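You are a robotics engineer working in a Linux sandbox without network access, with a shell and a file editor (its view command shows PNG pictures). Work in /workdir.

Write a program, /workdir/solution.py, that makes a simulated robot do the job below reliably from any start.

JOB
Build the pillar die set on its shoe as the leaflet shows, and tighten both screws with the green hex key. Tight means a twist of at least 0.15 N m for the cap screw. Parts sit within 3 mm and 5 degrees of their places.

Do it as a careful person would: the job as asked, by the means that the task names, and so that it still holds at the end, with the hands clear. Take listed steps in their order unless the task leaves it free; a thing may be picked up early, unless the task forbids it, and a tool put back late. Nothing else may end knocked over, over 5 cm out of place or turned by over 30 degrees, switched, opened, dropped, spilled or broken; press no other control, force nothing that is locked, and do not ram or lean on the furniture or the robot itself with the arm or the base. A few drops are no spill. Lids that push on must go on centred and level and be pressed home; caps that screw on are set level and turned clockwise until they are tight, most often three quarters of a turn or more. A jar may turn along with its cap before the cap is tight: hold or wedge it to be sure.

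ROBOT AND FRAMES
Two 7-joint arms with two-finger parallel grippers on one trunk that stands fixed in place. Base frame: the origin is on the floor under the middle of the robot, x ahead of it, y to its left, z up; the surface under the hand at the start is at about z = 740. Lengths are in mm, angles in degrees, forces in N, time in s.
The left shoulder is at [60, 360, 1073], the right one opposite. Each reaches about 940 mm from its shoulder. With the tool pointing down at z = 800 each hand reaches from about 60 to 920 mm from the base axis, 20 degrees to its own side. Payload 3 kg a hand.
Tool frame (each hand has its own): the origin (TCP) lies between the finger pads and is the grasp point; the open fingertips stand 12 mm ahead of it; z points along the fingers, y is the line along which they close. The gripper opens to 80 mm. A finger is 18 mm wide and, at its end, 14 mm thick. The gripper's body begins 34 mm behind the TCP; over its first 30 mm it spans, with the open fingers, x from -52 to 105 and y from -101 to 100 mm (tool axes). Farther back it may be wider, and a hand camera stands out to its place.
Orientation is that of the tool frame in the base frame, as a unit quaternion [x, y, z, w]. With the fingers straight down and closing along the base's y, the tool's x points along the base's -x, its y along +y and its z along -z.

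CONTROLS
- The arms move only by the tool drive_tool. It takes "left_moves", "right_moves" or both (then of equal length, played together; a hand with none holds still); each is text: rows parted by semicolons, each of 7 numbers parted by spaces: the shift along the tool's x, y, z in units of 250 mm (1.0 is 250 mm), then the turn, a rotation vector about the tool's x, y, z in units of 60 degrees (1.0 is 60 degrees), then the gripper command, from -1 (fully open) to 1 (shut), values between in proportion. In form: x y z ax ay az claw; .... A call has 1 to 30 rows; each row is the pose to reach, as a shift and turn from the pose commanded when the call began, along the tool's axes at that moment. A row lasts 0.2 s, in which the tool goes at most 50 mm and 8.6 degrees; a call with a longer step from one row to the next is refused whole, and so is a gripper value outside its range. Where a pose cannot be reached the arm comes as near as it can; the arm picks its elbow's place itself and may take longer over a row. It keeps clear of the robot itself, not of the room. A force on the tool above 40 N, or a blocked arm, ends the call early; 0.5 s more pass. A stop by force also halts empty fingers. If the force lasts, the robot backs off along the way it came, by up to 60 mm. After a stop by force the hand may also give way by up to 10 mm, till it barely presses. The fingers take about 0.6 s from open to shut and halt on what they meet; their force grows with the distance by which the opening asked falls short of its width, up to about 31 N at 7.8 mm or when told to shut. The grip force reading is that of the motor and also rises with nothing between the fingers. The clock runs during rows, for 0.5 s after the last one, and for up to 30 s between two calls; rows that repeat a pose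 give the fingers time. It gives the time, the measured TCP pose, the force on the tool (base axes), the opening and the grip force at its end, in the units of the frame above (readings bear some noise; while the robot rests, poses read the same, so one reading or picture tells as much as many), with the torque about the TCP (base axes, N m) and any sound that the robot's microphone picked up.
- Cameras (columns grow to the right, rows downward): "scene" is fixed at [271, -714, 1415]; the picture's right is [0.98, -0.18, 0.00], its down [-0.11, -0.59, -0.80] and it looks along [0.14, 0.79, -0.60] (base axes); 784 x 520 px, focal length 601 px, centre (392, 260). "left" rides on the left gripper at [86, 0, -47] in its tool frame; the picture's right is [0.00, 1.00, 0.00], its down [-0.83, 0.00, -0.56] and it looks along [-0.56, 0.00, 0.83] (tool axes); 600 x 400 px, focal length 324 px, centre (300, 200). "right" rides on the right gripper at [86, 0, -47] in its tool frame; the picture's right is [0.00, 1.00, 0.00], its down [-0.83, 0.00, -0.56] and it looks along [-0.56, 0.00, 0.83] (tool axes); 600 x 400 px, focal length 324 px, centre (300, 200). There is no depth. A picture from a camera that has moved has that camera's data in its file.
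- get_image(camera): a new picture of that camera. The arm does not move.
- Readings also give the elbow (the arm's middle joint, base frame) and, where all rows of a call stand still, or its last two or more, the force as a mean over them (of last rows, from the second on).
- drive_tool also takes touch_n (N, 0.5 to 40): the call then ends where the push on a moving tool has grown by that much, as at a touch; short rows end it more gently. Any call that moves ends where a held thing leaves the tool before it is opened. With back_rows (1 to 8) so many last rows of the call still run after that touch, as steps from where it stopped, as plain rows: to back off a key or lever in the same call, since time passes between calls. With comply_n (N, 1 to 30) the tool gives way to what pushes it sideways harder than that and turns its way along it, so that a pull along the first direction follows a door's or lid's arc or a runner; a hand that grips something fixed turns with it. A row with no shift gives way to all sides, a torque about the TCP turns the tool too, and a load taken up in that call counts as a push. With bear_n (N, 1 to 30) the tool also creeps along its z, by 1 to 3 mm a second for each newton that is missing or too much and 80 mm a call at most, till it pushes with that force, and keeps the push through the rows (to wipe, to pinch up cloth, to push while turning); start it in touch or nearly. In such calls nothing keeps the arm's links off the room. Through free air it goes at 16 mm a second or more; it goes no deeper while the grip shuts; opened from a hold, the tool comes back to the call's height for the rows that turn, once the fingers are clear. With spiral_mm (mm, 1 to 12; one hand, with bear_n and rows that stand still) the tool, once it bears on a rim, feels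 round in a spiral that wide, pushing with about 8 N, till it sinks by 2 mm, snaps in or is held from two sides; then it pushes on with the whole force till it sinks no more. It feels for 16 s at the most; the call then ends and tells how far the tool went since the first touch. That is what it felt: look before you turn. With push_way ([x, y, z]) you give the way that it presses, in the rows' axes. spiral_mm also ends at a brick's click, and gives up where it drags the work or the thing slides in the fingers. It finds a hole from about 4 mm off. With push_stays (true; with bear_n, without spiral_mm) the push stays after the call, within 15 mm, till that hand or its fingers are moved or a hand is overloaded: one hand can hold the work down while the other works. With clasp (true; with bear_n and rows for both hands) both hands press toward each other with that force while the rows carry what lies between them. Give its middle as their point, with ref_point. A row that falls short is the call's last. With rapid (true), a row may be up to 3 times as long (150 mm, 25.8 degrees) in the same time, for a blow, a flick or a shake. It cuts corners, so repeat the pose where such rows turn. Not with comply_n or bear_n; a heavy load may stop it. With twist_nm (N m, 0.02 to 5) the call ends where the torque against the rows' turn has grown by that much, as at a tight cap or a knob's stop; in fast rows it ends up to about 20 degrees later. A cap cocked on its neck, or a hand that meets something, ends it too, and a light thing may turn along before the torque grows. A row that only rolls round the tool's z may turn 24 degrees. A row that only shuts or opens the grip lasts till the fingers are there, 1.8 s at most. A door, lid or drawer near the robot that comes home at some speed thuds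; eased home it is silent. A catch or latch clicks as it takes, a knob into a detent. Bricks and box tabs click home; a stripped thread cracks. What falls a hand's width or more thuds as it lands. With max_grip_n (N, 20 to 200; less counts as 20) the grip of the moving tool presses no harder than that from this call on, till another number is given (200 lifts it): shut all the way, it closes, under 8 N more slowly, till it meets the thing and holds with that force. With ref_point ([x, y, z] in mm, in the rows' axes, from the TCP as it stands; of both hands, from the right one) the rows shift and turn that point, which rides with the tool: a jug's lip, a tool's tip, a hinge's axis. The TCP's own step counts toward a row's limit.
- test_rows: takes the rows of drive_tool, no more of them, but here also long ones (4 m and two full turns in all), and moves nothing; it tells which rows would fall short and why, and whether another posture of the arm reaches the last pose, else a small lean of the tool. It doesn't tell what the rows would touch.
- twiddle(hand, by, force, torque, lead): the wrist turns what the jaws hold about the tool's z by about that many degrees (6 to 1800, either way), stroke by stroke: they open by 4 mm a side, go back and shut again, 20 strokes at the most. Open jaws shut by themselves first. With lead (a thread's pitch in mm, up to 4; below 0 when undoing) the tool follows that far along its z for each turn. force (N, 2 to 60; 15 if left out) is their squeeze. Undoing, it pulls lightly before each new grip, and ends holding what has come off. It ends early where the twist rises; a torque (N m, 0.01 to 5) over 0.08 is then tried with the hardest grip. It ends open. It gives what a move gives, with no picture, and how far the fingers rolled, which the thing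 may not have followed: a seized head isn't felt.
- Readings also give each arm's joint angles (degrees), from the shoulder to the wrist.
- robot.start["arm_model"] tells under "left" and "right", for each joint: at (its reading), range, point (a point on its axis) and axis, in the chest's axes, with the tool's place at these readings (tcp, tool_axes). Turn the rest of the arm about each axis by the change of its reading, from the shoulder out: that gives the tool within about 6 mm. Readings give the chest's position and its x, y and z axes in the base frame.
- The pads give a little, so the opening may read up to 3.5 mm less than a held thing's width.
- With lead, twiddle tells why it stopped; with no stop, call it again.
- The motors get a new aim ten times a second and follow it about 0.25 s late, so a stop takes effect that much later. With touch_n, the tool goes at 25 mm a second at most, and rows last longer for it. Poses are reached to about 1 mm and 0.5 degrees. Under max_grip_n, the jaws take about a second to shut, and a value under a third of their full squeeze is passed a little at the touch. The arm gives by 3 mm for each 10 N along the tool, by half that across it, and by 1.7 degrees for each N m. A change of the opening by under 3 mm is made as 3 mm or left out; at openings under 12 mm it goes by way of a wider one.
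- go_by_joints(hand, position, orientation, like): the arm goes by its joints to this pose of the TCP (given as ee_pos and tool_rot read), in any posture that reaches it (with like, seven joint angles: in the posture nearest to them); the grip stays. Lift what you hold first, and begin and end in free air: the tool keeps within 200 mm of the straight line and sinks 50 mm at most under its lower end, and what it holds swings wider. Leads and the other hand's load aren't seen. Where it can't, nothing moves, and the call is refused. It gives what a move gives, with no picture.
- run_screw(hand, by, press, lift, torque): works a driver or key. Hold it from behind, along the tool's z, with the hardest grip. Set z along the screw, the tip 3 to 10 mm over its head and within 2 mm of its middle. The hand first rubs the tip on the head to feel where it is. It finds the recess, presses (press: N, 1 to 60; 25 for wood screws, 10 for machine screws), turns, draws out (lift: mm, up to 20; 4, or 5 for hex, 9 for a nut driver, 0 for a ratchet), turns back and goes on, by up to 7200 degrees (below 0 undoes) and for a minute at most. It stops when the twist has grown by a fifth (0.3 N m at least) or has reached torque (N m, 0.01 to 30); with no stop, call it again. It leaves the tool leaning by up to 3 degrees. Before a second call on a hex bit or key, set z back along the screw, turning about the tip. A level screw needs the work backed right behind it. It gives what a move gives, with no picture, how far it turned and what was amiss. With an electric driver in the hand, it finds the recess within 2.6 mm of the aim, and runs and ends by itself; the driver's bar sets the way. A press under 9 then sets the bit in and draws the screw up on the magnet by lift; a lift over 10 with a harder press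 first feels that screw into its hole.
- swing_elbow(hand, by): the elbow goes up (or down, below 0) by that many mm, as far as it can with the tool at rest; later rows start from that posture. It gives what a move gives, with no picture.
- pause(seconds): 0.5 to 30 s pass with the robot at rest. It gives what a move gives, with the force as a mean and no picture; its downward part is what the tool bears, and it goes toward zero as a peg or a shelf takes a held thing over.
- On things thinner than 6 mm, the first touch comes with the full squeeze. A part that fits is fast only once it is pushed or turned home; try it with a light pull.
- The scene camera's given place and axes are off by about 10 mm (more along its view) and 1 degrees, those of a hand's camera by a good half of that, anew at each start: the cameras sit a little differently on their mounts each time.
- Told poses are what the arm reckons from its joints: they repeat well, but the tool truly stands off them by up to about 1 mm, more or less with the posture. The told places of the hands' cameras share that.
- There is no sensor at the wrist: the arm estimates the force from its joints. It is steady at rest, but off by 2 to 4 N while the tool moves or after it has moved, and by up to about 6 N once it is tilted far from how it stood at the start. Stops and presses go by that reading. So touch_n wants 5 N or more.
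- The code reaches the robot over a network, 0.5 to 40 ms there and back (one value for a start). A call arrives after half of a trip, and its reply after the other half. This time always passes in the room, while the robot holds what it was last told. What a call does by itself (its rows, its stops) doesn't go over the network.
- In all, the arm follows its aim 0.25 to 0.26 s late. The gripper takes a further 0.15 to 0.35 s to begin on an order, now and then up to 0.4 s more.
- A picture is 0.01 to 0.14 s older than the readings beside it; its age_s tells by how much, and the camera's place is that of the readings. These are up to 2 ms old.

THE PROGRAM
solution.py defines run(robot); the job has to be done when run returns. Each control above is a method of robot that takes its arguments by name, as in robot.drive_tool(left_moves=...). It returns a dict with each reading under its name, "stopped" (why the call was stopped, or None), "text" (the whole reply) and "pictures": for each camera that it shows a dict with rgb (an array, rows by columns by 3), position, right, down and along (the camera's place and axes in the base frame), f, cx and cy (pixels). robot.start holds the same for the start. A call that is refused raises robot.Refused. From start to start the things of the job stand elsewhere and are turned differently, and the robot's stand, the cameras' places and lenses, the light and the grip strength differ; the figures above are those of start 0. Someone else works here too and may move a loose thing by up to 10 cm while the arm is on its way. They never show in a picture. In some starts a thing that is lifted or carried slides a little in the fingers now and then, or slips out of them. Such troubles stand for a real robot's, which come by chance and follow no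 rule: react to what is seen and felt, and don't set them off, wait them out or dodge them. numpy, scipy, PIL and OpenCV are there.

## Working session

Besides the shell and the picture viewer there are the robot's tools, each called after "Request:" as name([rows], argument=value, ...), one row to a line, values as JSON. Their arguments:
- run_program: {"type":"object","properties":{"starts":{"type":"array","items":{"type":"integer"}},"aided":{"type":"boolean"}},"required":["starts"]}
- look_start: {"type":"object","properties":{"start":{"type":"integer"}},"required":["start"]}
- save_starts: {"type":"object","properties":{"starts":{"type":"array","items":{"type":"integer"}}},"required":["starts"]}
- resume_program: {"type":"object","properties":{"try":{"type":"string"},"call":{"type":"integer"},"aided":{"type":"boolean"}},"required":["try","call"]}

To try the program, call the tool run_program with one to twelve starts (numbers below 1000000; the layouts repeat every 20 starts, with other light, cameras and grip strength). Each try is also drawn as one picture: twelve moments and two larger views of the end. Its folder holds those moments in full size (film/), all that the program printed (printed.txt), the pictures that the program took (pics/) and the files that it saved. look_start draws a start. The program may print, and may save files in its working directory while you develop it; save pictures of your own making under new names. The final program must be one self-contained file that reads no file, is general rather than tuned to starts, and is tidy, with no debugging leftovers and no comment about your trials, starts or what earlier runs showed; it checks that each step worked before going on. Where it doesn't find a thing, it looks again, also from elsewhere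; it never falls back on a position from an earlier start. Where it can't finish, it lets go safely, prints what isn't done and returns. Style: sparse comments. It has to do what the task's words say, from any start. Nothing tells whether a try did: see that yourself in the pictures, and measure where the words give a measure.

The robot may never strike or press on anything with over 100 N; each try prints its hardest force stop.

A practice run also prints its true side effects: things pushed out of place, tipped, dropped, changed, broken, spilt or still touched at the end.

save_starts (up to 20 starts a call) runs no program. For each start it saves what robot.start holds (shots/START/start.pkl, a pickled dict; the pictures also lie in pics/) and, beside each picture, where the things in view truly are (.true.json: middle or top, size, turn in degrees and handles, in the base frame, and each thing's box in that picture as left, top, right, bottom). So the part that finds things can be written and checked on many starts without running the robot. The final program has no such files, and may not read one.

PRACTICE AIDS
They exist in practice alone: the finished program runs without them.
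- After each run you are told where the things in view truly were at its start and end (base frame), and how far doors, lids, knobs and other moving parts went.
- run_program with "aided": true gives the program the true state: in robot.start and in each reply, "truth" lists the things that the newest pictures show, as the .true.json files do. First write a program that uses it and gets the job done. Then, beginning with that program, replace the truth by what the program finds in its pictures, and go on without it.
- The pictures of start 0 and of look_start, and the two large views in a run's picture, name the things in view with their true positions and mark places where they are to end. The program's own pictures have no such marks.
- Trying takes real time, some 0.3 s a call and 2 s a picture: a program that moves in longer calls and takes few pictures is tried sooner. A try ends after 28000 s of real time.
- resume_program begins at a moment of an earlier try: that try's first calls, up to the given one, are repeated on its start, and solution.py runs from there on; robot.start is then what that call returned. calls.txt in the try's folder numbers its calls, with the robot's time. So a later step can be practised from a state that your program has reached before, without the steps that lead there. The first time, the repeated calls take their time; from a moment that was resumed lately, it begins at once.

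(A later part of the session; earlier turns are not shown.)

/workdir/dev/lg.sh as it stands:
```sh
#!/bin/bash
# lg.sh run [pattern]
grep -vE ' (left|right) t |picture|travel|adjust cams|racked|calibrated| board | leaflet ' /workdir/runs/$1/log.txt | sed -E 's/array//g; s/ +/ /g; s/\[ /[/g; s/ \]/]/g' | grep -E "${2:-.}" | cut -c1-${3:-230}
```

View /workdir/runs/019_start115/film.png

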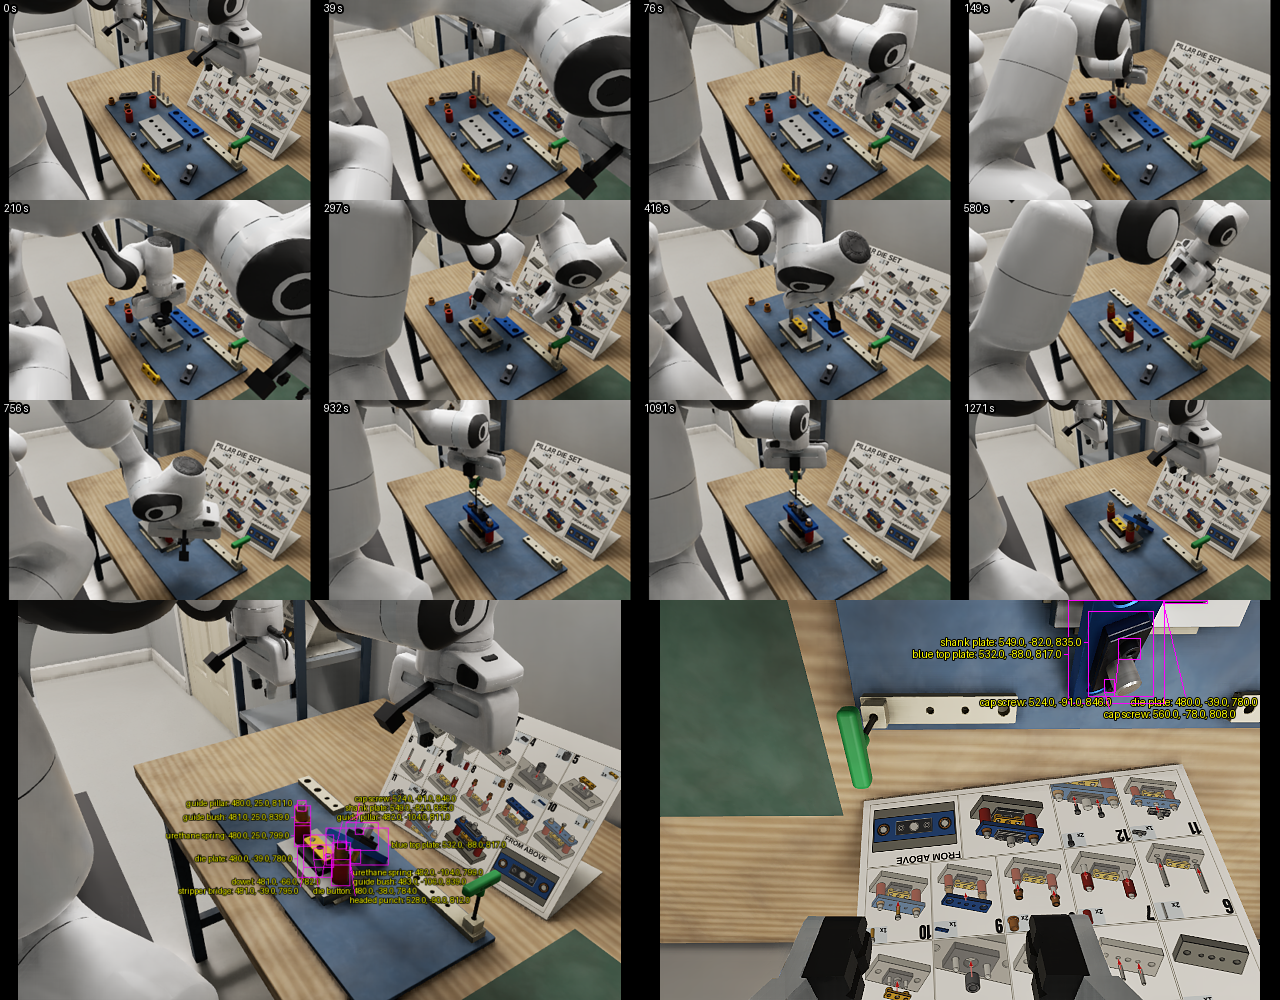

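```bash
cd /workdir/dev; grep -E " c(79[6-9]|80[0-9]) " ../runs/019_start115/log.txt | cut -c1-260; grep -E "^(79[6-9]|80[0-6])\b" ../runs/019_start115/calls.txt | cut -c1-260; cat sk.py; grep -H "S proof\|S slow.*torque" ../runs/01[789]*/log.txt | sed -E 's/ +/ /g' | cut -c9-190
```

```text
3084.4 c796 right t 1143.2 at [-23.81  28.22 208.05] F [-0.7  2.5 -0. ] w 15.7 q [  22.    8.   18.  126.   -4.   46. -200.] 
3092.2 c797 right t 1145.1 at [-24.12  28.01 201.35] F [-2.7  0.5  0.8] w 15.7 q [  22.    9.   18.  126.   -4.   46. -200.] 
3092.2 c797    S down 0 tip [-24.54  28.75 110.48] depth 3.78 F [-2.7  0.5  0.8] M 0.23 yaw 62.6 q7 -200.1 w 15.7 []
3092.2 c797    S fast tip [-24.54  28.75 110.48] depth 3.78 F [-2.7  0.5  0.8] M 0.23 yaw 62.6 q7 -200.1 w 15.7 []
3121.2 c798 right t 1147.8 at [-23.12  28.41 201.35] F [-0.6  3.1 -2.1] w 17.6 q [  25.    9.   15.  126.   -3.   45. -148.] stopped in row 8 (right hand): the torque grew by the amount asked; the commanded pose is now the measured one
3121.2 c798    S slow tip [-22.12  29.49 110.49] depth 3.77 F [-0.6  3.1 -2.1] M 0.31 yaw 10.1 q7 -148.5 w 17.6 ['stopped in row 8 (right hand): the torque grew by the amount asked; the commanded pose is now the measured one']
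3131.3 c799 right t 1148.8 at [-23.42  28.31 201.35] F [0.1 0.9 2.2] w 16.1 q [  25.    9.   15.  126.   -3.   45. -154.] 
3174.5 c800 right t 1152.5 at [-23.52  28.61 200.65] F [-2.4 -0.8  0.5] w 20.0 q [  26.    9.   14.  126.   -3.   45. -138.] stopped in row 9 (right hand): the torque grew by the amount asked; the commanded pose is now the measured one
3174.5 c800    S proof tip [-22.17  29.64 109.79] depth 4.29 F [-2.4 -0.8  0.5] M 0.42 yaw -0.1 q7 -138.3 w 20.0 ['stopped in row 9 (right hand): the torque grew by the amount asked; the commanded pose is now the measured one']
3185.0 c801 right t 1153.4 at [-23.42  28.31 200.65] F [-2.2  -0.09  3.3 ] w 18.5 q [  25.    9.   14.  126.   -3.   45. -142.] 
3198.3 c802 right t 1154.8 at [-23.12  28.31 204.95] F [-3.71  0.1  -7.4 ] w 18.1 q [  25.    9.   15.  126.   -3.   46. -142.] 
3208.2 c803 right t 1155.9 at [-23.28  27.93 232.85] F [-1.21  2.1  -7.1 ] w 16.5 q [  25.    6.   15.  125.   -2.   49. -143.] 
3215.9 c804 right t 1156.9 at [-23.48  27.83 232.45] F [-1.11  1.9  -7.4 ] w 16.5 q [  25.    6.   15.  125.   -2.   49. -143.] 
3217.1 c805 picture 149 right
3222.8 c806 right t 1157.6 at [-23.18  28.53 232.15] F [-0.51  1.1  -5.9 ] w 15.7 q [  25.    6.   15.  125.   -2.   49. -148.] 
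3229.7 c807 right t 1158.6 at [-23.28  28.73 232.25] F [-0.6  1.5 -6. ] w 15.7 q [  25.    6.   15.  125.   -2.   49. -148.] 
3230.8 c808 picture 150 right
3230.8 c808    key 0.7 [ 4.05  0.12 89.62] 150
3231.2 c808    adjust cams [(149, array([-0.06,  0.13, -0.18,  0.  ,  0.1 ,  0.05])), (150, array([ 0.27, -0.19, -0.43,  0.01,  0.21,  0.03]))]
3231.2 c808    refit [('pillar', 0.5, 1.6), (' plate', 1.1, 0.3), ('spring', 0.8, 0.6)]
3231.2 c808 SCREW cap screw on the left [-24.07  28.99 100.09] proud 0.17 error [-0.21 -0.2  -0.15] [(array([-26.05,   1.18,  85.32]), -1.8), (array([-24.88,   0.9 , 111.71]), -2.3)]
3231.3 c808 travel right [  99.91 -262.25  144.54] level 232.0 180.0 spacing 352.0 [   1.   15.    5.  127.   -0.   39. -174.]
3244.8 c809 right t 1160.7 at [ 100.2  -262.39  180.55] F [-2.7  2.3 -1.3] w 15.7 q [   4.   11.    2.  126.    1.   43. -174.] 
796 1143.2 s drive_tool
797 1145.1 s drive_tool
798 1147.8 s drive_tool
799 1148.8 s drive_tool
800 1152.5 s drive_tool
801 1153.4 s drive_tool
802 1154.8 s drive_tool
803 1155.9 s drive_tool
804 1156.9 s pause
805 1156.9 s get_image
806 1157.6 s drive_tool
from lib import *
import lib
def sketches(run):
    out=[]
    with open(_d+'/../runs/'+run+'/sketch.pkl','rb') as f:
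        while True:
            try: out.append(pickle.load(f))
            except EOFError: return out
from lib import _d,_shapes
if __name__=='__main__':
    run=sys.argv[1];vs={v.index:v for v in load_views(run)};S=_shapes();ims=[];sk=sketches(run)
    R=float(os.environ.get('R',55));N=int(os.environ.get('N',300))
    for k in map(int,sys.argv[2:]):
        cams,bodies=sk[k];B=[(S[n],T) for n,T in bodies]
        for i,c in cams:
            v=vs[i];v.camera=c;uv,d=v.project(B[0][1][:3,3]);r=min(R*v.f/d,200);sc=N/2/r
            im=cv2.resize(v.rgb.astype('u1'),None,fx=sc,fy=sc,interpolation=cv2.INTER_CUBIC)
            for j,(sh,T) in enumerate(B if not os.environ.get('RAW') else []):
                P,u,n,l,kk=v.trace(sh,T,B[:j]+B[j+1:])
                for q in u: cv2.circle(im,tuple(np.round(((q+0.5)*sc-0.5)*16).astype(int)),8,(0,255,0) if j==0 else (255,0,255),-1,cv2.LINE_AA,4)
            im=cv2.copyMakeBorder(im,N//2,N//2,N//2,N//2,cv2.BORDER_CONSTANT);c=np.clip((uv*sc).astype(int),0,np.array(im.shape[1::-1])-N)
            ims.append(label(np.ascontiguousarray(im[c[1]:c[1]+N,c[0]:c[0]+N][::-1,::-1]),f'{k} v{i} {bodies[0][0]}'))
    sheet(ims,int(os.environ.get('C',4)));print(len(sk),'sketches')
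017_start64/log.txt:3480.2 c717 S slow tip [-24.45 -27.15 109.55] depth 4.29 F [ 0.5 -0.8 0.1] M -0.01 yaw -26.8 q7 -118.1 w 15.7 ['stopped in row 11 (right hand): the torque grew by
017_start64/log.txt:3517.5 c719 S proof tip [-24.66 -27.06 109.45] depth 4.13 F [-0.1 -0.2 -1.1] M -0.06 yaw -29.5 q7 -115.7 w 15.7 ['stopped in row 6 (right hand): the torque grew b
017_start65/log.txt:4025.3 c824 S slow tip [-25.24 -26.24 110.05] depth 3.86 F [ 1.6 -0.9 0.6] M 0.08 yaw -3.1 q7 -140.6 w 15.4 ['stopped in row 8 (right hand): the torque grew by th
017_start65/log.txt:4045.7 c826 S proof tip [-25.4 -25.83 110.34] depth 3.38 F [-1.4 -2. 2.5] M 0.32 yaw -5.0 q7 -139.2 w 15.4 ['stopped in row 6 (right hand): the torque grew by the
017_start65/log.txt:4322.1 c864 S slow tip [-23.64 27.79 109.97] depth 4.19 F [0.7 0.3 0.4] M 0.27 yaw -37.0 q7 -103.9 w 15.4 ['stopped in row 13 (right hand): the torque grew by the
017_start65/log.txt:4349.9 c866 S proof tip [-23.7 27.76 110.07] depth 3.76 F [ 1.1 -2.1 0. ] M 0.21 yaw -38.8 q7 -102.0 w 15.4 ['stopped in row 6 (right hand): the torque grew by th
017_start67/log.txt:3860.8 c786 S slow tip [-24.57 -28.08 109.55] depth 4.19 F [ 1.4 0.4 -0.2] M -0.12 yaw 9.9 q7 -141.7 w 15.7 ['stopped in row 4 (right hand): the torque grew by th
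017_start67/log.txt:3894.4 c788 S proof tip [-25.17 -27.95 109.55] depth 4.1 F [ 0.6 -0.6 0.2] M 0.04 yaw 7.4 q7 -138.8 w 15.7 ['stopped in row 6 (right hand): the torque grew by the
017_start67/log.txt:4127.5 c826 S slow tip [-23.54 26.66 109.18] depth 5.06 F [ 0.3 -0.7 -2.8] M 0.0 yaw -61.9 q7 -66.0 w 15.7 ['stopped in row 17 (right hand): the torque grew by th
017_start67/log.txt:4146.4 c828 S proof tip [-23.43 27.04 109.39] depth 4.4 F [ 0.3 -0.7 -0.3] M 0.09 yaw -61.7 q7 -66.1 w 15.7 ['stopped in row 5 (right hand): the torque grew by th
017_start72/log.txt:3683.0 c792 S slow tip [-24.05 -25.86 110.21] depth 3.46 F [-0.3 -0.6 0.2] M 0.18 yaw -26.4 q7 -122.9 w 15.6 ['stopped in row 4 (right hand): the torque grew by t
017_start72/log.txt:3722.7 c794 S proof tip [-23.61 -26.43 110.31] depth 3.3 F [ 1.3 0.4 -1.6] M 0.24 yaw -34.3 q7 -115.0 w 15.6 ['stopped in row 9 (right hand): the torque grew by t
017_start72/log.txt:4060.6 c842 S slow tip [-22.47 28.09 110.04] depth 4.23 F [ 1.4 1.7 -3.6] M 0.05 yaw -125.9 q7 -22.1 w 15.6 ['stopped in row 23 (right hand): the torque grew by t
017_start72/log.txt:4084.7 c844 S proof tip [-21.59 28.27 110.05] depth 3.65 F [2.8 0.3 0.3] M 0.32 yaw -129.1 q7 -18.8 w 15.6 ['stopped in row 7 (right hand): the torque grew by the
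017_start73/log.txt:3858.2 c799 S slow tip [-24.19 -27.9 110.16] depth 3.99 F [ 1.5 -0.1 0.6] M 0.18 yaw 175.6 q7 31.6 w 15.6 ['stopped in row 29 (right hand): the torque grew by the
017_start73/log.txt:3888.7 c801 S proof tip [-23.51 -27.5 110.05] depth 3.32 F [ 1.7 -2.3 -0.3] M 0.27 yaw 175.6 q7 31.8 w 15.6 ['stopped in row 5 (right hand): the torque grew by th
017_start73/log.txt:4186.5 c848 S slow tip [-22.33 26.78 109.99] depth 3.8 F [ 2.6 -2.7 0.31] M 0.22 yaw -54.0 q7 -91.3 w 15.6 ['stopped in row 9 (right hand): the torque grew by the
017_start73/log.txt:4215.5 c850 S proof tip [-22.34 27.22 109.97] depth 3.59 F [ 1.6 -3.3 -0.09] M 0.16 yaw -58.3 q7 -87.4 w 15.6 ['stopped in row 6 (right hand): the torque grew by 
017_start74/log.txt:4492.1 c1096 S slow tip [-25.11 -27.06 109.49] depth 4.34 F [-2.3 -0.6 1.39] M 0.14 yaw -49.9 q7 -82.7 w 15.6 ['stopped in row 9 (right hand): the torque grew by 
017_start74/log.txt:4517.3 c1098 S proof tip [-24.95 -26.85 109.58] depth 4.03 F [-2.8 1.5 1.4] M 0.22 yaw -56.6 q7 -76.2 w 15.6 ['stopped in row 8 (right hand): the torque grew by t
017_start74/log.txt:4827.9 c1146 S slow tip [-23.34 28.11 109.25] depth 4.82 F [-2.9 1.5 1.5] M -0.04 yaw -30.5 q7 -97.2 w 15.6 ['stopped in row 14 (right hand): the torque grew by t
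017_start74/log.txt:4852.1 c1148 S proof tip [-23.23 28.3 109.35] depth 4.38 F [-3.7 -0.7 -0.31] M 0.15 yaw -36.0 q7 -92.0 w 15.6 ['stopped in row 7 (right hand): the torque grew by 
017_start78/log.txt:3399.1 c676 S slow tip [-24.9 -25.77 110.2 ] depth 3.48 F [1.3 0.5 0. ] M 0.15 yaw -13.4 q7 -128.0 w 15.7 ['stopped in row 10 (right hand): the torque grew by the
017_start78/log.txt:3432.9 c678 S proof tip [-24.83 -25.68 110.18] depth 3.25 F [0.9 0.5 1.3] M 0.19 yaw -15.3 q7 -126.3 w 15.7 ['stopped in row 6 (right hand): the torque grew by th
017_start78/log.txt:3841.2 c716 S slow tip [-24.04 27.5 109.9 ] depth 4.91 F [-0.3 -0.2 0.1] M 0.16 yaw 161.8 q7 62.5 w 15.7 ['stopped in row 28 (right hand): the torque grew by the 
017_start78/log.txt:3882.7 c718 S proof tip [-22.8 28.13 110.38] depth 3.52 F [-1.7 1. 0.2] M 0.27 yaw 153.7 q7 70.5 w 15.7 ['stopped in row 9 (right hand): the torque grew by the am
018_start82/log.txt:2309.9 c788 S slow tip [-25.28 -26.84 109.58] depth 3.83 F [-0.4 2. -0.6] M 0.2 yaw 2.2 q7 -156.6 w 15.6 ['stopped in row 6 (right hand): the torque grew by the a
018_start82/log.txt:2325.7 c790 S proof tip [-24.07 -26.74 109.58] depth 3.69 F [ 0.4 2.4 -0.2] M 0.17 yaw 1.2 q7 -155.6 w 15.6 ['stopped in row 6 (right hand): the torque grew by th
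018_start82/log.txt:2542.2 c828 S slow tip [-23.15 26.98 109.32] depth 5.47 F [-0.1 -0.5 -0.5] M 0.04 yaw 111.1 q7 99.3 w 15.6 ['stopped in row 24 (right hand): the torque grew by th
018_start82/log.txt:2559.2 c830 S proof tip [-22.67 27.08 109.52] depth 4.24 F [-0.2 -0.3 0.8] M 0.02 yaw 110.7 q7 99.5 w 15.6 ['stopped in row 5 (right hand): the torque grew by the
018_start97/log.txt:3020.1 c959 S slow tip [-24.31 -25.93 111.33] depth 2.37 F [ 1. -0.1 0.3] M -0.03 yaw -42.9 q7 -105.9 w 15.5 ['stopped in row 5 (right hand): the torque grew by t
018_start97/log.txt:3038.9 c961 S proof tip [-24.4 -25.76 111.03] depth 2.56 F [ 1.5 1.8 -2.3] M 0.07 yaw -45.8 q7 -102.4 w 15.5 ['stopped in row 7 (right hand): the torque grew by t
018_start97/log.txt:3453.0 c1040 S slow tip [-23. 28.4 110.76] depth 4.04 F [ 0.5 -2. -0.7] M -0.01 yaw -52.0 q7 -93.8 w 15.5 ['stopped in row 8 (right hand): the torque grew by the 
018_start97/log.txt:3477.6 c1042 S proof tip [-22.56 28.51 110.76] depth 3.68 F [-0. -2.2 -0. ] M 0.01 yaw -54.7 q7 -91.3 w 15.5 ['stopped in row 6 (right hand): the torque grew by t
019_start100/log.txt:3161.5 c780 S slow tip [-25.04 -25.83 110.3 ] depth 3.68 F [-0.4 0.4 0.3] M 0.03 yaw 13.5 q7 -155.4 w 15.5 ['stopped in row 6 (right hand): the torque grew by th
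019_start100/log.txt:3187.4 c782 S proof tip [-25.19 -26.13 110.3 ] depth 3.53 F [ 0.3 0.4 -0.4] M 0.02 yaw 12.2 q7 -153.9 w 15.5 ['stopped in row 5 (right hand): the torque grew by 
019_start100/log.txt:3459.0 c820 S slow tip [-23.76 28.47 110.21] depth 4.1 F [0.5 1.2 1.4] M 0.05 yaw -7.0 q7 -127.8 w 15.5 ['stopped in row 10 (right hand): the torque grew by the 
019_start100/log.txt:3477.4 c822 S proof tip [-23.69 28.59 110.41] depth 3.67 F [-0.6 -0.4 0.7] M 0.24 yaw -14.6 q7 -120.6 w 15.5 ['stopped in row 8 (right hand): the torque grew by 
019_start101/log.txt:3496.0 c893 S slow tip [-25.36 -26.17 110.65] depth 3.52 F [ 2.1 -0.3 -0.49] M -0.04 yaw -157.2 q7 15.9 w 15.5 ['stopped in row 27 (right hand): the torque grew 
019_start101/log.txt:3511.6 c895 S proof tip [-25.54 -25.98 110.55] depth 2.89 F [ 2.2 -2. 0.41] M 0.01 yaw -158.1 q7 16.6 w 15.5 ['stopped in row 6 (right hand): the torque grew by 
019_start101/log.txt:3785.1 c954 S slow tip [-23.57 28.24 110.33] depth 3.97 F [ 0.6 -0.7 0. ] M -0.07 yaw -159.8 q7 23.3 w 15.5 ['stopped in row 28 (right hand): the torque grew by 
019_start101/log.txt:3803.9 c956 S proof tip [-23.27 28.39 110.34] depth 3.22 F [ 1.9 0. -0.09] M 0.04 yaw -161.3 q7 24.6 w 15.5 ['stopped in row 6 (right hand): the torque grew by t
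019_start103/log.txt:2364.5 c712 S slow tip [-23.82 -28.15 110.34] depth 4.06 F [-0.7 0.8 1.9] M -0.02 yaw 158.4 q7 51.7 w 15.8 ['stopped in row 26 (right hand): the torque grew by t
019_start103/log.txt:2410.3 c714 S proof tip [-22.95 -28.05 110.44] depth 3.3 F [-0.5 0. -0.1] M 0.18 yaw 152.9 q7 57.2 w 15.8 ['stopped in row 7 (right hand): the torque grew by the
019_start103/log.txt:2698.7 c752 S slow tip [-23.08 26.71 110.61] depth 3.63 F [ 0.3 -0.3 0.5] M 0.21 yaw -93.1 q7 -47.9 w 15.8 ['stopped in row 19 (right hand): the torque grew by t
019_start103/log.txt:2726.8 c754 S proof tip [-22.79 26.6 110.8 ] depth 2.96 F [-1.4 -0.1 1. ] M 0.19 yaw -94.0 q7 -47.3 w 15.8 ['stopped in row 5 (right hand): the torque grew by th
019_start106/log.txt:2789.9 c786 S slow tip [-25.85 -25.32 110.65] depth 3.05 F [ 1.09 -2.5 1.01] M 0.04 yaw 14.3 q7 -155.7 w 15.6 ['stopped in row 6 (right hand): the torque grew by
019_start106/log.txt:2815.1 c788 S proof tip [-25.35 -25.66 110.56] depth 3.0 F [ 1.1 -0.6 1.3] M 0.16 yaw 12.5 q7 -154.2 w 15.8 ['stopped in row 6 (right hand): the torque grew by t
019_start106/log.txt:3107.4 c826 S slow tip [-24.18 27.55 110.63] depth 4.08 F [ 1.5 -1.3 1.2] M 0.01 yaw 123.0 q7 100.8 w 15.6 ['stopped in row 26 (right hand): the torque grew by t
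019_start106/log.txt:3138.1 c828 S proof tip [-24.03 27.72 110.53] depth 3.14 F [-1. -0.6 0.9] M 0.18 yaw 118.4 q7 105.3 w 15.6 ['stopped in row 8 (right hand): the torque grew by th
019_start111/log.txt:3528.6 c960 S slow tip [-24.61 -26.87 111.5 ] depth 2.44 F [-0.6 0.1 0.9] M 0.24 yaw -6.8 q7 -145.8 w 15.6 ['stopped in row 8 (right hand): the torque grew by th
019_start111/log.txt:3546.1 c962 S proof tip [-24.67 -26.78 111.5 ] depth 2.26 F [-0.8 -0.4 0.4] M 0.07 yaw -11.3 q7 -141.5 w 15.6 ['stopped in row 7 (right hand): the torque grew by
019_start111/log.txt:3578.1 c973 S slow tip [-25.4 -26.72 111.84] depth 2.24 F [0.4 0.2 0.8] M 0.08 yaw -13.6 q7 -139.0 w 15.6 ['stopped in row 3 (right hand): the torque grew by the
019_start111/log.txt:3596.5 c975 S proof tip [-24.81 -26.79 111.74] depth 2.3 F [-0.3 -1.9 1. ] M 0.09 yaw -17.9 q7 -134.8 w 15.6 ['stopped in row 7 (right hand): the torque grew by 
019_start111/log.txt:5271.9 c1309 S slow tip [-23.33 27.59 111.48] depth 2.49 F [ 0.6 -1.1 1.5] M 0.38 yaw -18.3 q7 -127.0 w 15.6 ['stopped in row 5 (right hand): the torque grew by 
019_start111/log.txt:5299.0 c1311 S proof tip [-23.28 27.64 111.59] depth 2.28 F [-0. -1.3 0.9] M 0.4 yaw -25.8 q7 -119.3 w 15.6 ['stopped in row 8 (right hand): the torque grew by t
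019_start115/log.txt:2730.6 c749 S slow tip [-24.44 -25.44 110.34] depth 3.6 F [-2.6 2. 0.2] M 0.07 yaw -49.6 q7 -95.4 w 15.7 ['stopped in row 14 (right hand): the torque grew by the
019_start115/log.txt:2753.8 c751 S proof tip [-24.4 -25.56 110.44] depth 3.13 F [-0.5 1.4 0.8] M 0.2 yaw -50.5 q7 -94.5 w 15.8 ['stopped in row 5 (right hand): the torque grew by the
019_start115/log.txt:3121.2 c798 S slow tip [-22.12 29.49 110.49] depth 3.77 F [-0.6 3.1 -2.1] M 0.31 yaw 10.1 q7 -148.5 w 17.6 ['stopped in row 8 (right hand): the torque grew by th
019_start115/log.txt:3174.5 c800 S proof tip [-22.17 29.64 109.79] depth 4.29 F [-2.4 -0.8 0.5] M 0.42 yaw -0.1 q7 -138.3 w 20.0 ['stopped in row 9 (right hand): the torque grew by t
019_start116/log.txt:2292.5 c676 S slow tip [-24.54 -27.2 109.76] depth 3.91 F [1.5 0.9 0.5] M 0.08 yaw 25.0 q7 -160.2 w 15.6 ['stopped in row 5 (right hand): the torque grew by the 
019_start116/log.txt:2317.6 c678 S proof tip [-24.35 -27.28 109.66] depth 3.89 F [ 1.1 -1.1 0. ] M 0.2 yaw 24.0 q7 -159.3 w 15.6 ['stopped in row 5 (right hand): the torque grew by t
019_start116/log.txt:2714.6 c726 S slow tip [-22.15 27.41 109.77] depth 4.36 F [ 1. -0.7 -0.8] M 0.0 yaw -88.1 q7 -43.6 w 15.6 ['stopped in row 20 (right hand): the torque grew by th
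019_start116/log.txt:2730.8 c728 S proof tip [-21.54 27.27 109.76] depth 3.85 F [-0.7 0.8 0.6] M 0.24 yaw -92.1 q7 -40.1 w 15.6 ['stopped in row 7 (right hand): the torque grew by th
019_start119/log.txt:2565.9 c747 S slow tip [-24.29 -26.05 110.8 ] depth 3.16 F [ 0.1 -2.4 -0.5] M 0.17 yaw -153.5 q7 7.9 w 15.7 ['stopped in row 26 (right hand): the torque grew by 
019_start119/log.txt:2579.1 c749 S proof tip [-23.88 -25.98 110.8 ] depth 2.46 F [-0.1 0.2 0.3] M 0.17 yaw -153.8 q7 7.8 w 15.7 ['stopped in row 5 (right hand): the torque grew by th
019_start119/log.txt:2978.1 c797 S slow tip [-23.74 28.17 110.43] depth 3.84 F [-0.4 0.5 1.2] M 0.16 yaw -100.2 q7 -37.9 w 15.7 ['stopped in row 21 (right hand): the torque grew by t
019_start119/log.txt:3035.5 c799 S proof tip [-22.2 27.89 110.89] depth 2.84 F [-0.39 -2.19 7. ] M 0.44 yaw -123.3 q7 -15.8 w 16.0 []
019_start119/log.txt:3339.4 c868 S proof tip [-21.69 27.14 108.28] depth 14.52 F [ 2.6 -0. -0.4] M 0.23 yaw 167.0 q7 50.6 w 15.7 ['stopped in row 7 (right hand): the torque grew by t
019_start119/log.txt:3443.8 c891 S proof tip [-21.84 27.65 112.08] depth 9.05 F [ 0.2 -1.3 0.7] M 0.18 yaw -77.6 q7 -60.6 w 15.8 ['stopped in row 4 (right hand): the torque grew by t
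019_start119/log.txt:3488.2 c904 S proof tip [-23.18 27.29 112.83] depth 7.92 F [ 1.9 0.2 -0.7] M 0.34 yaw -26.3 q7 -108.6 w 16.0 ['stopped in row 3 (right hand): the torque grew by 
019_start119/log.txt:3537.0 c917 S proof tip [-22.52 28.11 111.05] depth 9.36 F [ 0.7 -1.1 2. ] M 0.32 yaw -32.0 q7 -103.0 w 17.4 ['stopped in row 4 (right hand): the torque grew by 
```

```bash
cd /workdir/dev; ./lg.sh 019_start119 . 200 | sed -n '/c78[0-9] /,$p' | grep -v "refit\|in hand" | sed -E 's/\[.stopped in row ([0-9]+).*/stop \1/; s/ \[\(\(.*//' | head -90; grep -E " c(79[6-9]|80[0-9]) (left|right)" ../runs/019_start119/log.txt | cut -c1-200
```

```text
2805.6 c783 key 0.74 [6.48 -0.05 90.3] 150
2806.1 c783 SCREW cap screw on the left [-23.82 28.79 100.94] proud 1.31 error [-0.36 0.3 0.]
2822.6 c785 S down 0 tip [-22.9 28.55 112.12] depth 2.83 F [1.1 -0.7 1.8] M 0.21 yaw 5.6 q7 -139.5 w 15.7 []
2852.5 c786 S fast tip [-23.8 28.05 111.35] depth 3.59 F [-0.2 -1.7 4.2] M -0.04 yaw -140.6 q7 1.2 w 15.7 []
2882.6 c787 S slow tip [-23.61 28.4 110.97] depth 3.97 F [1.01 -1.59 6.9] M -0.03 yaw 113.2 q7 102.7 w 15.7 []
2905.6 c794 key 0.69 [7.3 -0.3 90.19] 152
2906.1 c794 SCREW cap screw on the left [-23.69 28.85 100.27] proud 0.62 error [-0.18 -0.03 0.52]
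2922.0 c796 S down 0 tip [-23.1 29.21 111.08] depth 3.19 F [-0.3 0.2 4.1] M 0.03 yaw 59.6 q7 -192.5 w 15.7 []
2922.0 c796 S fast tip [-23.1 29.21 111.08] depth 3.19 F [-0.3 0.2 4.1] M 0.03 yaw 59.6 q7 -192.5 w 15.7 []
2978.1 c797 S slow tip [-23.74 28.17 110.43] depth 3.84 F [-0.4 0.5 1.2] M 0.16 yaw -100.2 q7 -37.9 w 15.7 stop 21
3035.5 c799 S proof tip [-22.2 27.89 110.89] depth 2.84 F [-0.39 -2.19 7.] M 0.44 yaw -123.3 q7 -15.8 w 16.0 []
3071.9 c807 key 0.72 [7.43 0.04 90.14] 154
3072.4 c807 SCREW cap screw on the left [-24.27 29.45 99.81] proud 0.17 error [-0.47 0.16 0.15]
3091.9 c809 S down 0 tip [-22.39 30.95 123.83] depth -10.03 F [0.1 0.4 0.1] M 0.1 yaw 5.9 q7 -139.9 w 13.3 stop 5
3103.9 c812 S down 20 tip [-24.28 29.99 122.11] depth 1.72 F [-0.4 -1.1 3.9] M 0.04 yaw -14.4 q7 -120.1 w 13.3 []
3118.5 c815 S down 40 tip [-23.79 29.56 121.94] depth 1.89 F [-0.3 -0.8 4.5] M 0.05 yaw -34.3 q7 -100.7 w 13.3 []
3134.3 c822 key 0.26 [10.9 -0.46 87.55] 156
3134.3 c822 TROUBLE the hex key has slid in the fingers
3159.4 c829 gauged [0.35, 0.44] [-1.83 -0.27 -0.12 0.58 -1.41 0.22] [0.01, -0.93] [122, 290]
3171.1 c832 lowered hex key to 65.6 aim 66 F [-0.4 0.8 -0.6] off [0.23 0.]
3193.9 c840 confirm hex key 0.66 [101.05 -264.27 66.66] lean [-1.32 -2.89] yaw 90.9 profile [(67, 0.43), (66, 0.22), (67, 0.32), (67, 0.38), (67, 0.41)]
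3194.4 c840 PLAN key 0.3 r g0.0 w16 pick 0.0 -3/ 1 o30 place 0.2 0/ 90 [-25 0 180] t0
3198.9 c844 sighted hex key 0.65 [-0.16 0.25 -0.17 0.15 -0.39 0.19] 161
3206.9 c848 gripped hex key want 15.5 got 15.7 off [-0.19 0.06 0.21]
3227.9 c857 gauged [0.68, 0.72] [-0.5 -0.17 -0.22 -0.11 0.29 -0.47] [0.01, 0.66] [126, 229]
3227.9 c857 key 0.71 [-0.11 -0.11 91.83] 162
3227.9 c857 bias [-0.13 0.49 -0.75] [0.06 0.36 -0.75]
3242.9 c863 key 0.68 [1.32 0.06 92.13] 165
3243.3 c863 SCREW cap screw on the left [-22.47 28.44 109.55] proud 9.91 error [0.04 -0.29 0.32]
3277.9 c865 S down 0 tip [-24.5 26.6 112.78] depth 10.77 F [1.2 -1.6 2.8] M -0.07 yaw 36.0 q7 -170.9 w 15.7 stop 16
3316.2 c866 S fast tip [-23.68 26.81 109.39] depth 14.17 F [-0.7 0.2 0.] M -0.01 yaw 171.5 q7 46.1 w 15.7 stop 12
3339.4 c868 S proof tip [-21.69 27.14 108.28] depth 14.52 F [2.6 -0. -0.4] M 0.23 yaw 167.0 q7 50.6 w 15.7 stop 7
3359.3 c876 key 0.72 [1.82 -0.03 89.95] 167
3359.8 c876 SCREW cap screw on the left [-22.91 30.07 107.75] proud 8.09 error [-0.03 0.35 0.4]
3365.9 c878 S down 0 tip [-22.91 29.71 116.86] depth 4.88 F [0.5 -0.1 1.4] M 0.1 yaw 56.5 q7 -190.3 w 15.7 []
3405.0 c879 S fast tip [-22.31 29.76 114.56] depth 7.19 F [1.01 -0.09 5.] M -0.09 yaw 119.2 q7 96.7 w 15.7 []
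3418.5 c886 key 0.73 [2.05 0.08 89.93] 169
3418.9 c886 SCREW cap screw on the left [-23.68 27.59 107.41] proud 7.79 error [-0.61 0.45 0.06]
3423.3 c888 S down 0 tip [-22.93 26.68 117.19] depth 4.23 F [-0.9 0.8 2.2] M -0.01 yaw 5.3 q7 -140.9 w 15.7 []
3431.0 c889 S fast tip [-22.68 27.03 112.48] depth 8.93 F [0.3 -2.2 1.4] M 0.31 yaw -79.5 q7 -58.9 w 16.1 stop 5
3443.8 c891 S proof tip [-21.84 27.65 112.08] depth 9.05 F [0.2 -1.3 0.7] M 0.18 yaw -77.6 q7 -60.6 w 15.8 stop 4
3464.9 c899 key 0.66 [2.91 0.53 89.92] 171
3465.3 c899 SCREW cap screw on the left [-23.67 27.4 107.03] proud 7.4 error [-0.03 -0.02 0.66]
3469.4 c901 S down 0 tip [-23.47 27.4 116.6] depth 4.43 F [0.3 0.1 1.7] M 0.12 yaw 52.4 q7 -185.9 w 15.7 []
3477.2 c902 S fast tip [-22.82 27.1 113.11] depth 7.92 F [1.8 -1.2 -0.1] M 0.29 yaw -29.6 q7 -105.8 w 16.9 stop 5
3488.2 c904 S proof tip [-23.18 27.29 112.83] depth 7.92 F [1.9 0.2 -0.7] M 0.34 yaw -26.3 q7 -108.6 w 16.0 stop 3
3505.0 c912 key 0.63 [4.18 0.37 89.48] 173
3505.5 c912 SCREW cap screw on the left [-23.86 27.54 106.67] proud 7.02 error [-0.11 0.06 0.49]
3509.5 c914 S down 0 tip [-24.01 27.64 115.84] depth 4.83 F [0.8 0.6 0.5] M 0.02 yaw 43.3 q7 -176.2 w 15.7 []
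3518.3 c915 S fast tip [-24.49 27.83 111.25] depth 9.42 F [0.9 -1. -1.4] M 0.32 yaw -32.5 q7 -102.7 w 17.4 stop 5
3537.0 c917 S proof tip [-22.52 28.11 111.05] depth 9.36 F [0.7 -1.1 2.] M 0.32 yaw -32.0 q7 -103.0 w 17.4 stop 4
3569.0 c925 key 0.57 [6.3 0.06 88.83] 175
3569.4 c925 SCREW cap screw on the left [-23.09 28.49 106.12] proud 6.45 error [-0.13 -0.16 0.32]
3586.2 c927 S down 0 tip [-21.92 29.79 128.72] depth -8.6 F [2. 0.1 -0.5] M -0.06 yaw 37.3 q7 -170.5 w 15.5 stop 8
3606.4 c930 S down 20 tip [-22.87 28.85 132.12] depth -3.4 F [1.6 0.3 1.] M 0.04 yaw 17.2 q7 -150.8 w 15.5 stop 5
3617.6 c933 S down 40 tip [-22.31 29.15 131.92] depth 0.2 F [0.5 0.1 1.8] M 0.12 yaw -2.9 q7 -131.5 w 15.5 stop 7
3626.6 c940 key 0.64 [6.36 -0.09 82.88] 177
3627.1 c940 SCREW cap screw on the left [-23.65 28.35 119.45] proud 19.77 error [-0.19 0.28 0.08]
3638.1 c942 S down 0 tip [-22.07 27.95 138.59] depth -5.15 F [0.9 0.6 -0.] M -0.01 yaw 67.1 q7 -199.8 w 15.5 stop 5
3648.0 c945 S down 20 tip [-23.63 27.97 138.74] depth -0.14 F [0.1 -0.2 0.7] M 0.02 yaw 47.0 q7 -180.1 w 15.5 stop 6
3657.0 c948 S down 40 tip [-23.16 28.77 138.86] depth -0.27 F [0.7 -0.8 0.6] M 0.1 yaw 27.3 q7 -160.6 w 15.5 stop 6
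3671.5 c956 gauged [0.71, 0.69] [-0.05 0.07 -0.63 -0.3 0.2 0.21] [0.01, 0.67] [114, 231]
3671.5 c956 key 0.71 [6.1 0.18 82.78] 178
3671.5 c956 bias [-0.01 0.08 -0.21] [0.02 -0.01 -0.21]
3680.3 c962 key 0.76 [5.95 0.09 82.91] 181
3680.8 c962 SCREW cap screw on the left [-26.51 27.68 124.54] proud 24.86 error [0.22 -0.29 0.35]
3688.7 c964 S down 0 tip [-25.55 27.79 139.35] depth -0.82 F [0.2 -1.2 -0.6] M -0.06 yaw 37.0 q7 -169.4 w 15.5 stop 7
3698.5 c967 S down 20 tip [-26.26 28.05 139.38] depth -0.85 F [0. -0.6 0.9] M 0.04 yaw 17.1 q7 -149.9 w 15.5 stop 6
3708.0 c970 S down 40 tip [-26.2 27.6 139.47] depth -0.94 F [-0.5 -1.4 3.2] M 0.02 yaw -3.6 q7 -129.8 w 15.5 stop 5
3810.3 c971 S felt tip [-27.3 27.63 137.81] depth 0.73 F [1.51 -1.29 7.1] M 0.09 yaw -4.4 q7 -128.5 w 15.5 ['the right tool went since the first touch: [-1.2, -0.9, -1.6]']
3824.8 c978 key 0.69 [8.57 0.19 81.15] 183
3825.2 c978 SCREW cap screw on the left [-26.94 29.64 124.43] proud 24.73 error [-0.28 0.45 0.39]
3834.4 c980 S down 0 tip [-26.82 29.08 139.36] depth -0.93 F [-0.4 -1.8 1.2] M -0.08 yaw 65.6 q7 -197.1 w 15.5 stop 6
3845.8 c983 S down 20 tip [-27.26 29.22 139.32] depth -0.9 F [-0.1 0.3 2.] M 0.03 yaw 45.5 q7 -177.3 w 15.5 stop 5
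3856.0 c986 S down 40 tip [-26.85 29.02 139.82] depth -1.39 F [1.3 0.2 2.6] M 0.02 yaw 25.6 q7 -157.8 w 15.5 stop 5
3962.5 c987 S felt tip [-25.96 28.64 137.48] depth 0.95 F [-0.79 0.81 7.7] M -0.08 yaw 26.7 q7 -158.7 w 15.5 ['the right tool went since the first touch: [0.1, -1.3, -1.8]']
3967.9 c989 TROUBLE the cap screw on the left does not tighten
3981.8 c996 gauged [0.71, 0.67] [-0.04 0.13 -1.43 0.38 0.57 0.05] [0.01, -0.94] [110, 293]
3996.8 c999 lowered hex key to 66.9 aim 66.6 F [1.5 -0.6 2.3] off [0.66 0.43]
4012.4 c1007 confirm hex key 0.65 [101.12 -264.5 66.51] lean [-0.76 -2.25] yaw 91.2 profile [(67, 0.43), (66, 0.28), (67, 0.32), (67, 0.39), (67, 0.38)]
4012.9 c1007 PLAN key 0.3 r g0.0 w16 pick 0.0 -2/ 1 o30 place 0.2 0/ 90 [-25 0 180] t0
4017.7 c1012 sighted hex key 0.67 [0.26 0.06 -0.09 0.1 -0.61 0.1] 188
4024.5 c1016 gripped hex key want 15.5 got 15.7 off [-0.18 0.03 -0.06]
4047.7 c1025 gauged [0.69, 0.68] [0.5 0.51 -0.33 -0.19 0.44 0.08] [0.0, 0.67] [125, 230]
4047.7 c1025 key 0.7 [0.8 0.67 91.87] 189
4047.7 c1025 bias [-0.01 0.12 -0.3] [0.04 -0.01 -0.3]
4061.8 c1031 key 0.75 [0.99 0.23 91.86] 192
4062.2 c1031 SCREW cap screw on the left [-26.72 28.17 125.02] proud 25.33 error [0.05 0.06 0.13]
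4073.2 c1033 S down 0 tip [-27.07 29.01 138.91] depth 0.11 F [0.5 -1.3 -0.2] M -0.13 yaw 36.8 q7 -172.6 w 15.7 stop 7
4083.4 c1036 S down 20 tip [-26.84 27.98 134.52] depth 4.5 F [-0.3 -0.4 0.5] M 0.04 yaw 16.8 q7 -152.9 w 15.7 []
2922.0 c796 right t 1177.7 at [-26.53  22.99 201.58] F [-0.3  0.2  4.1] w 15.7 q [  17.   20.   24.  112.  -11.   50. -192.] 
2978.1 c797 right t 1182.5 at [-22.23  35.89 200.86] F [-0.4  0.5  1.2] w 15.7 q [ 36.  20.   5. 109.  -2.  51. -38.] stopped in row 21 (right hand): the torque grew by the amount asked; the commanded
2988.1 c798 right t 1183.4 at [-22.23  35.69 200.96] F [-0.1 -1.2  1. ] w 15.7 q [ 35.  20.   6. 109.  -2.  51. -43.] 
3035.5 c799 right t 1188.2 at [-18.33  34.28 201.36] F [-0.39 -2.19  7.  ] w 16.0 q [ 38.  20.   2. 109.  -1.  51. -16.] 
3041.6 c800 right t 1189.2 at [-18.83  34.88 200.96] F [-1.09 -1.89  7.1 ] w 15.7 q [ 38.  21.   2. 108.  -2.  51. -18.] 
3049.2 c801 right t 1190.5 at [-19.53  34.49 201.96] F [ 0.69 -0.41 -6.8 ] w 15.7 q [ 38.  20.   2. 109.  -1.  51. -19.] 
3056.1 c802 right t 1191.7 at [-19.29  34.82 232.06] F [ 2.09 -0.91 -7.2 ] w 15.7 q [ 38.  18.   3. 107.  -1.  55. -19.] 
3060.9 c803 right t 1192.7 at [-19.29  34.92 231.96] F [ 1.89 -0.81 -7.1 ] w 15.7 q [ 38.  18.   3. 107.  -1.  55. -19.] 
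3069.5 c805 right t 1195.3 at [-30.4   26.92 231.28] F [ 0.4 -0.1  0.2] w 15.7 q [  22.   17.   20.  111.   -7.   54. -140.] 
3071.0 c806 right t 1196.3 at [-30.6   27.12 232.08] F [ 0.2  0.2 -0.1] w 15.7 q [  22.   17.   20.  111.   -7.   54. -141.] 
3081.4 c808 right t 1198.2 at [-29.21  31.11 218.58] F [ 1.63 -0.38 22.7 ] w 15.5 q [  22.   18.   20.  111.   -8.   51. -140.] 
3091.9 c809 right t 1199.8 at [-29.72  30.3  214.28] F [0.1 0.4 0.1] w 13.3 q [  22.   19.   20.  111.   -8.   52. -140.] stopped in row 5 (right hand): the force on the tool changed by as much as was
```

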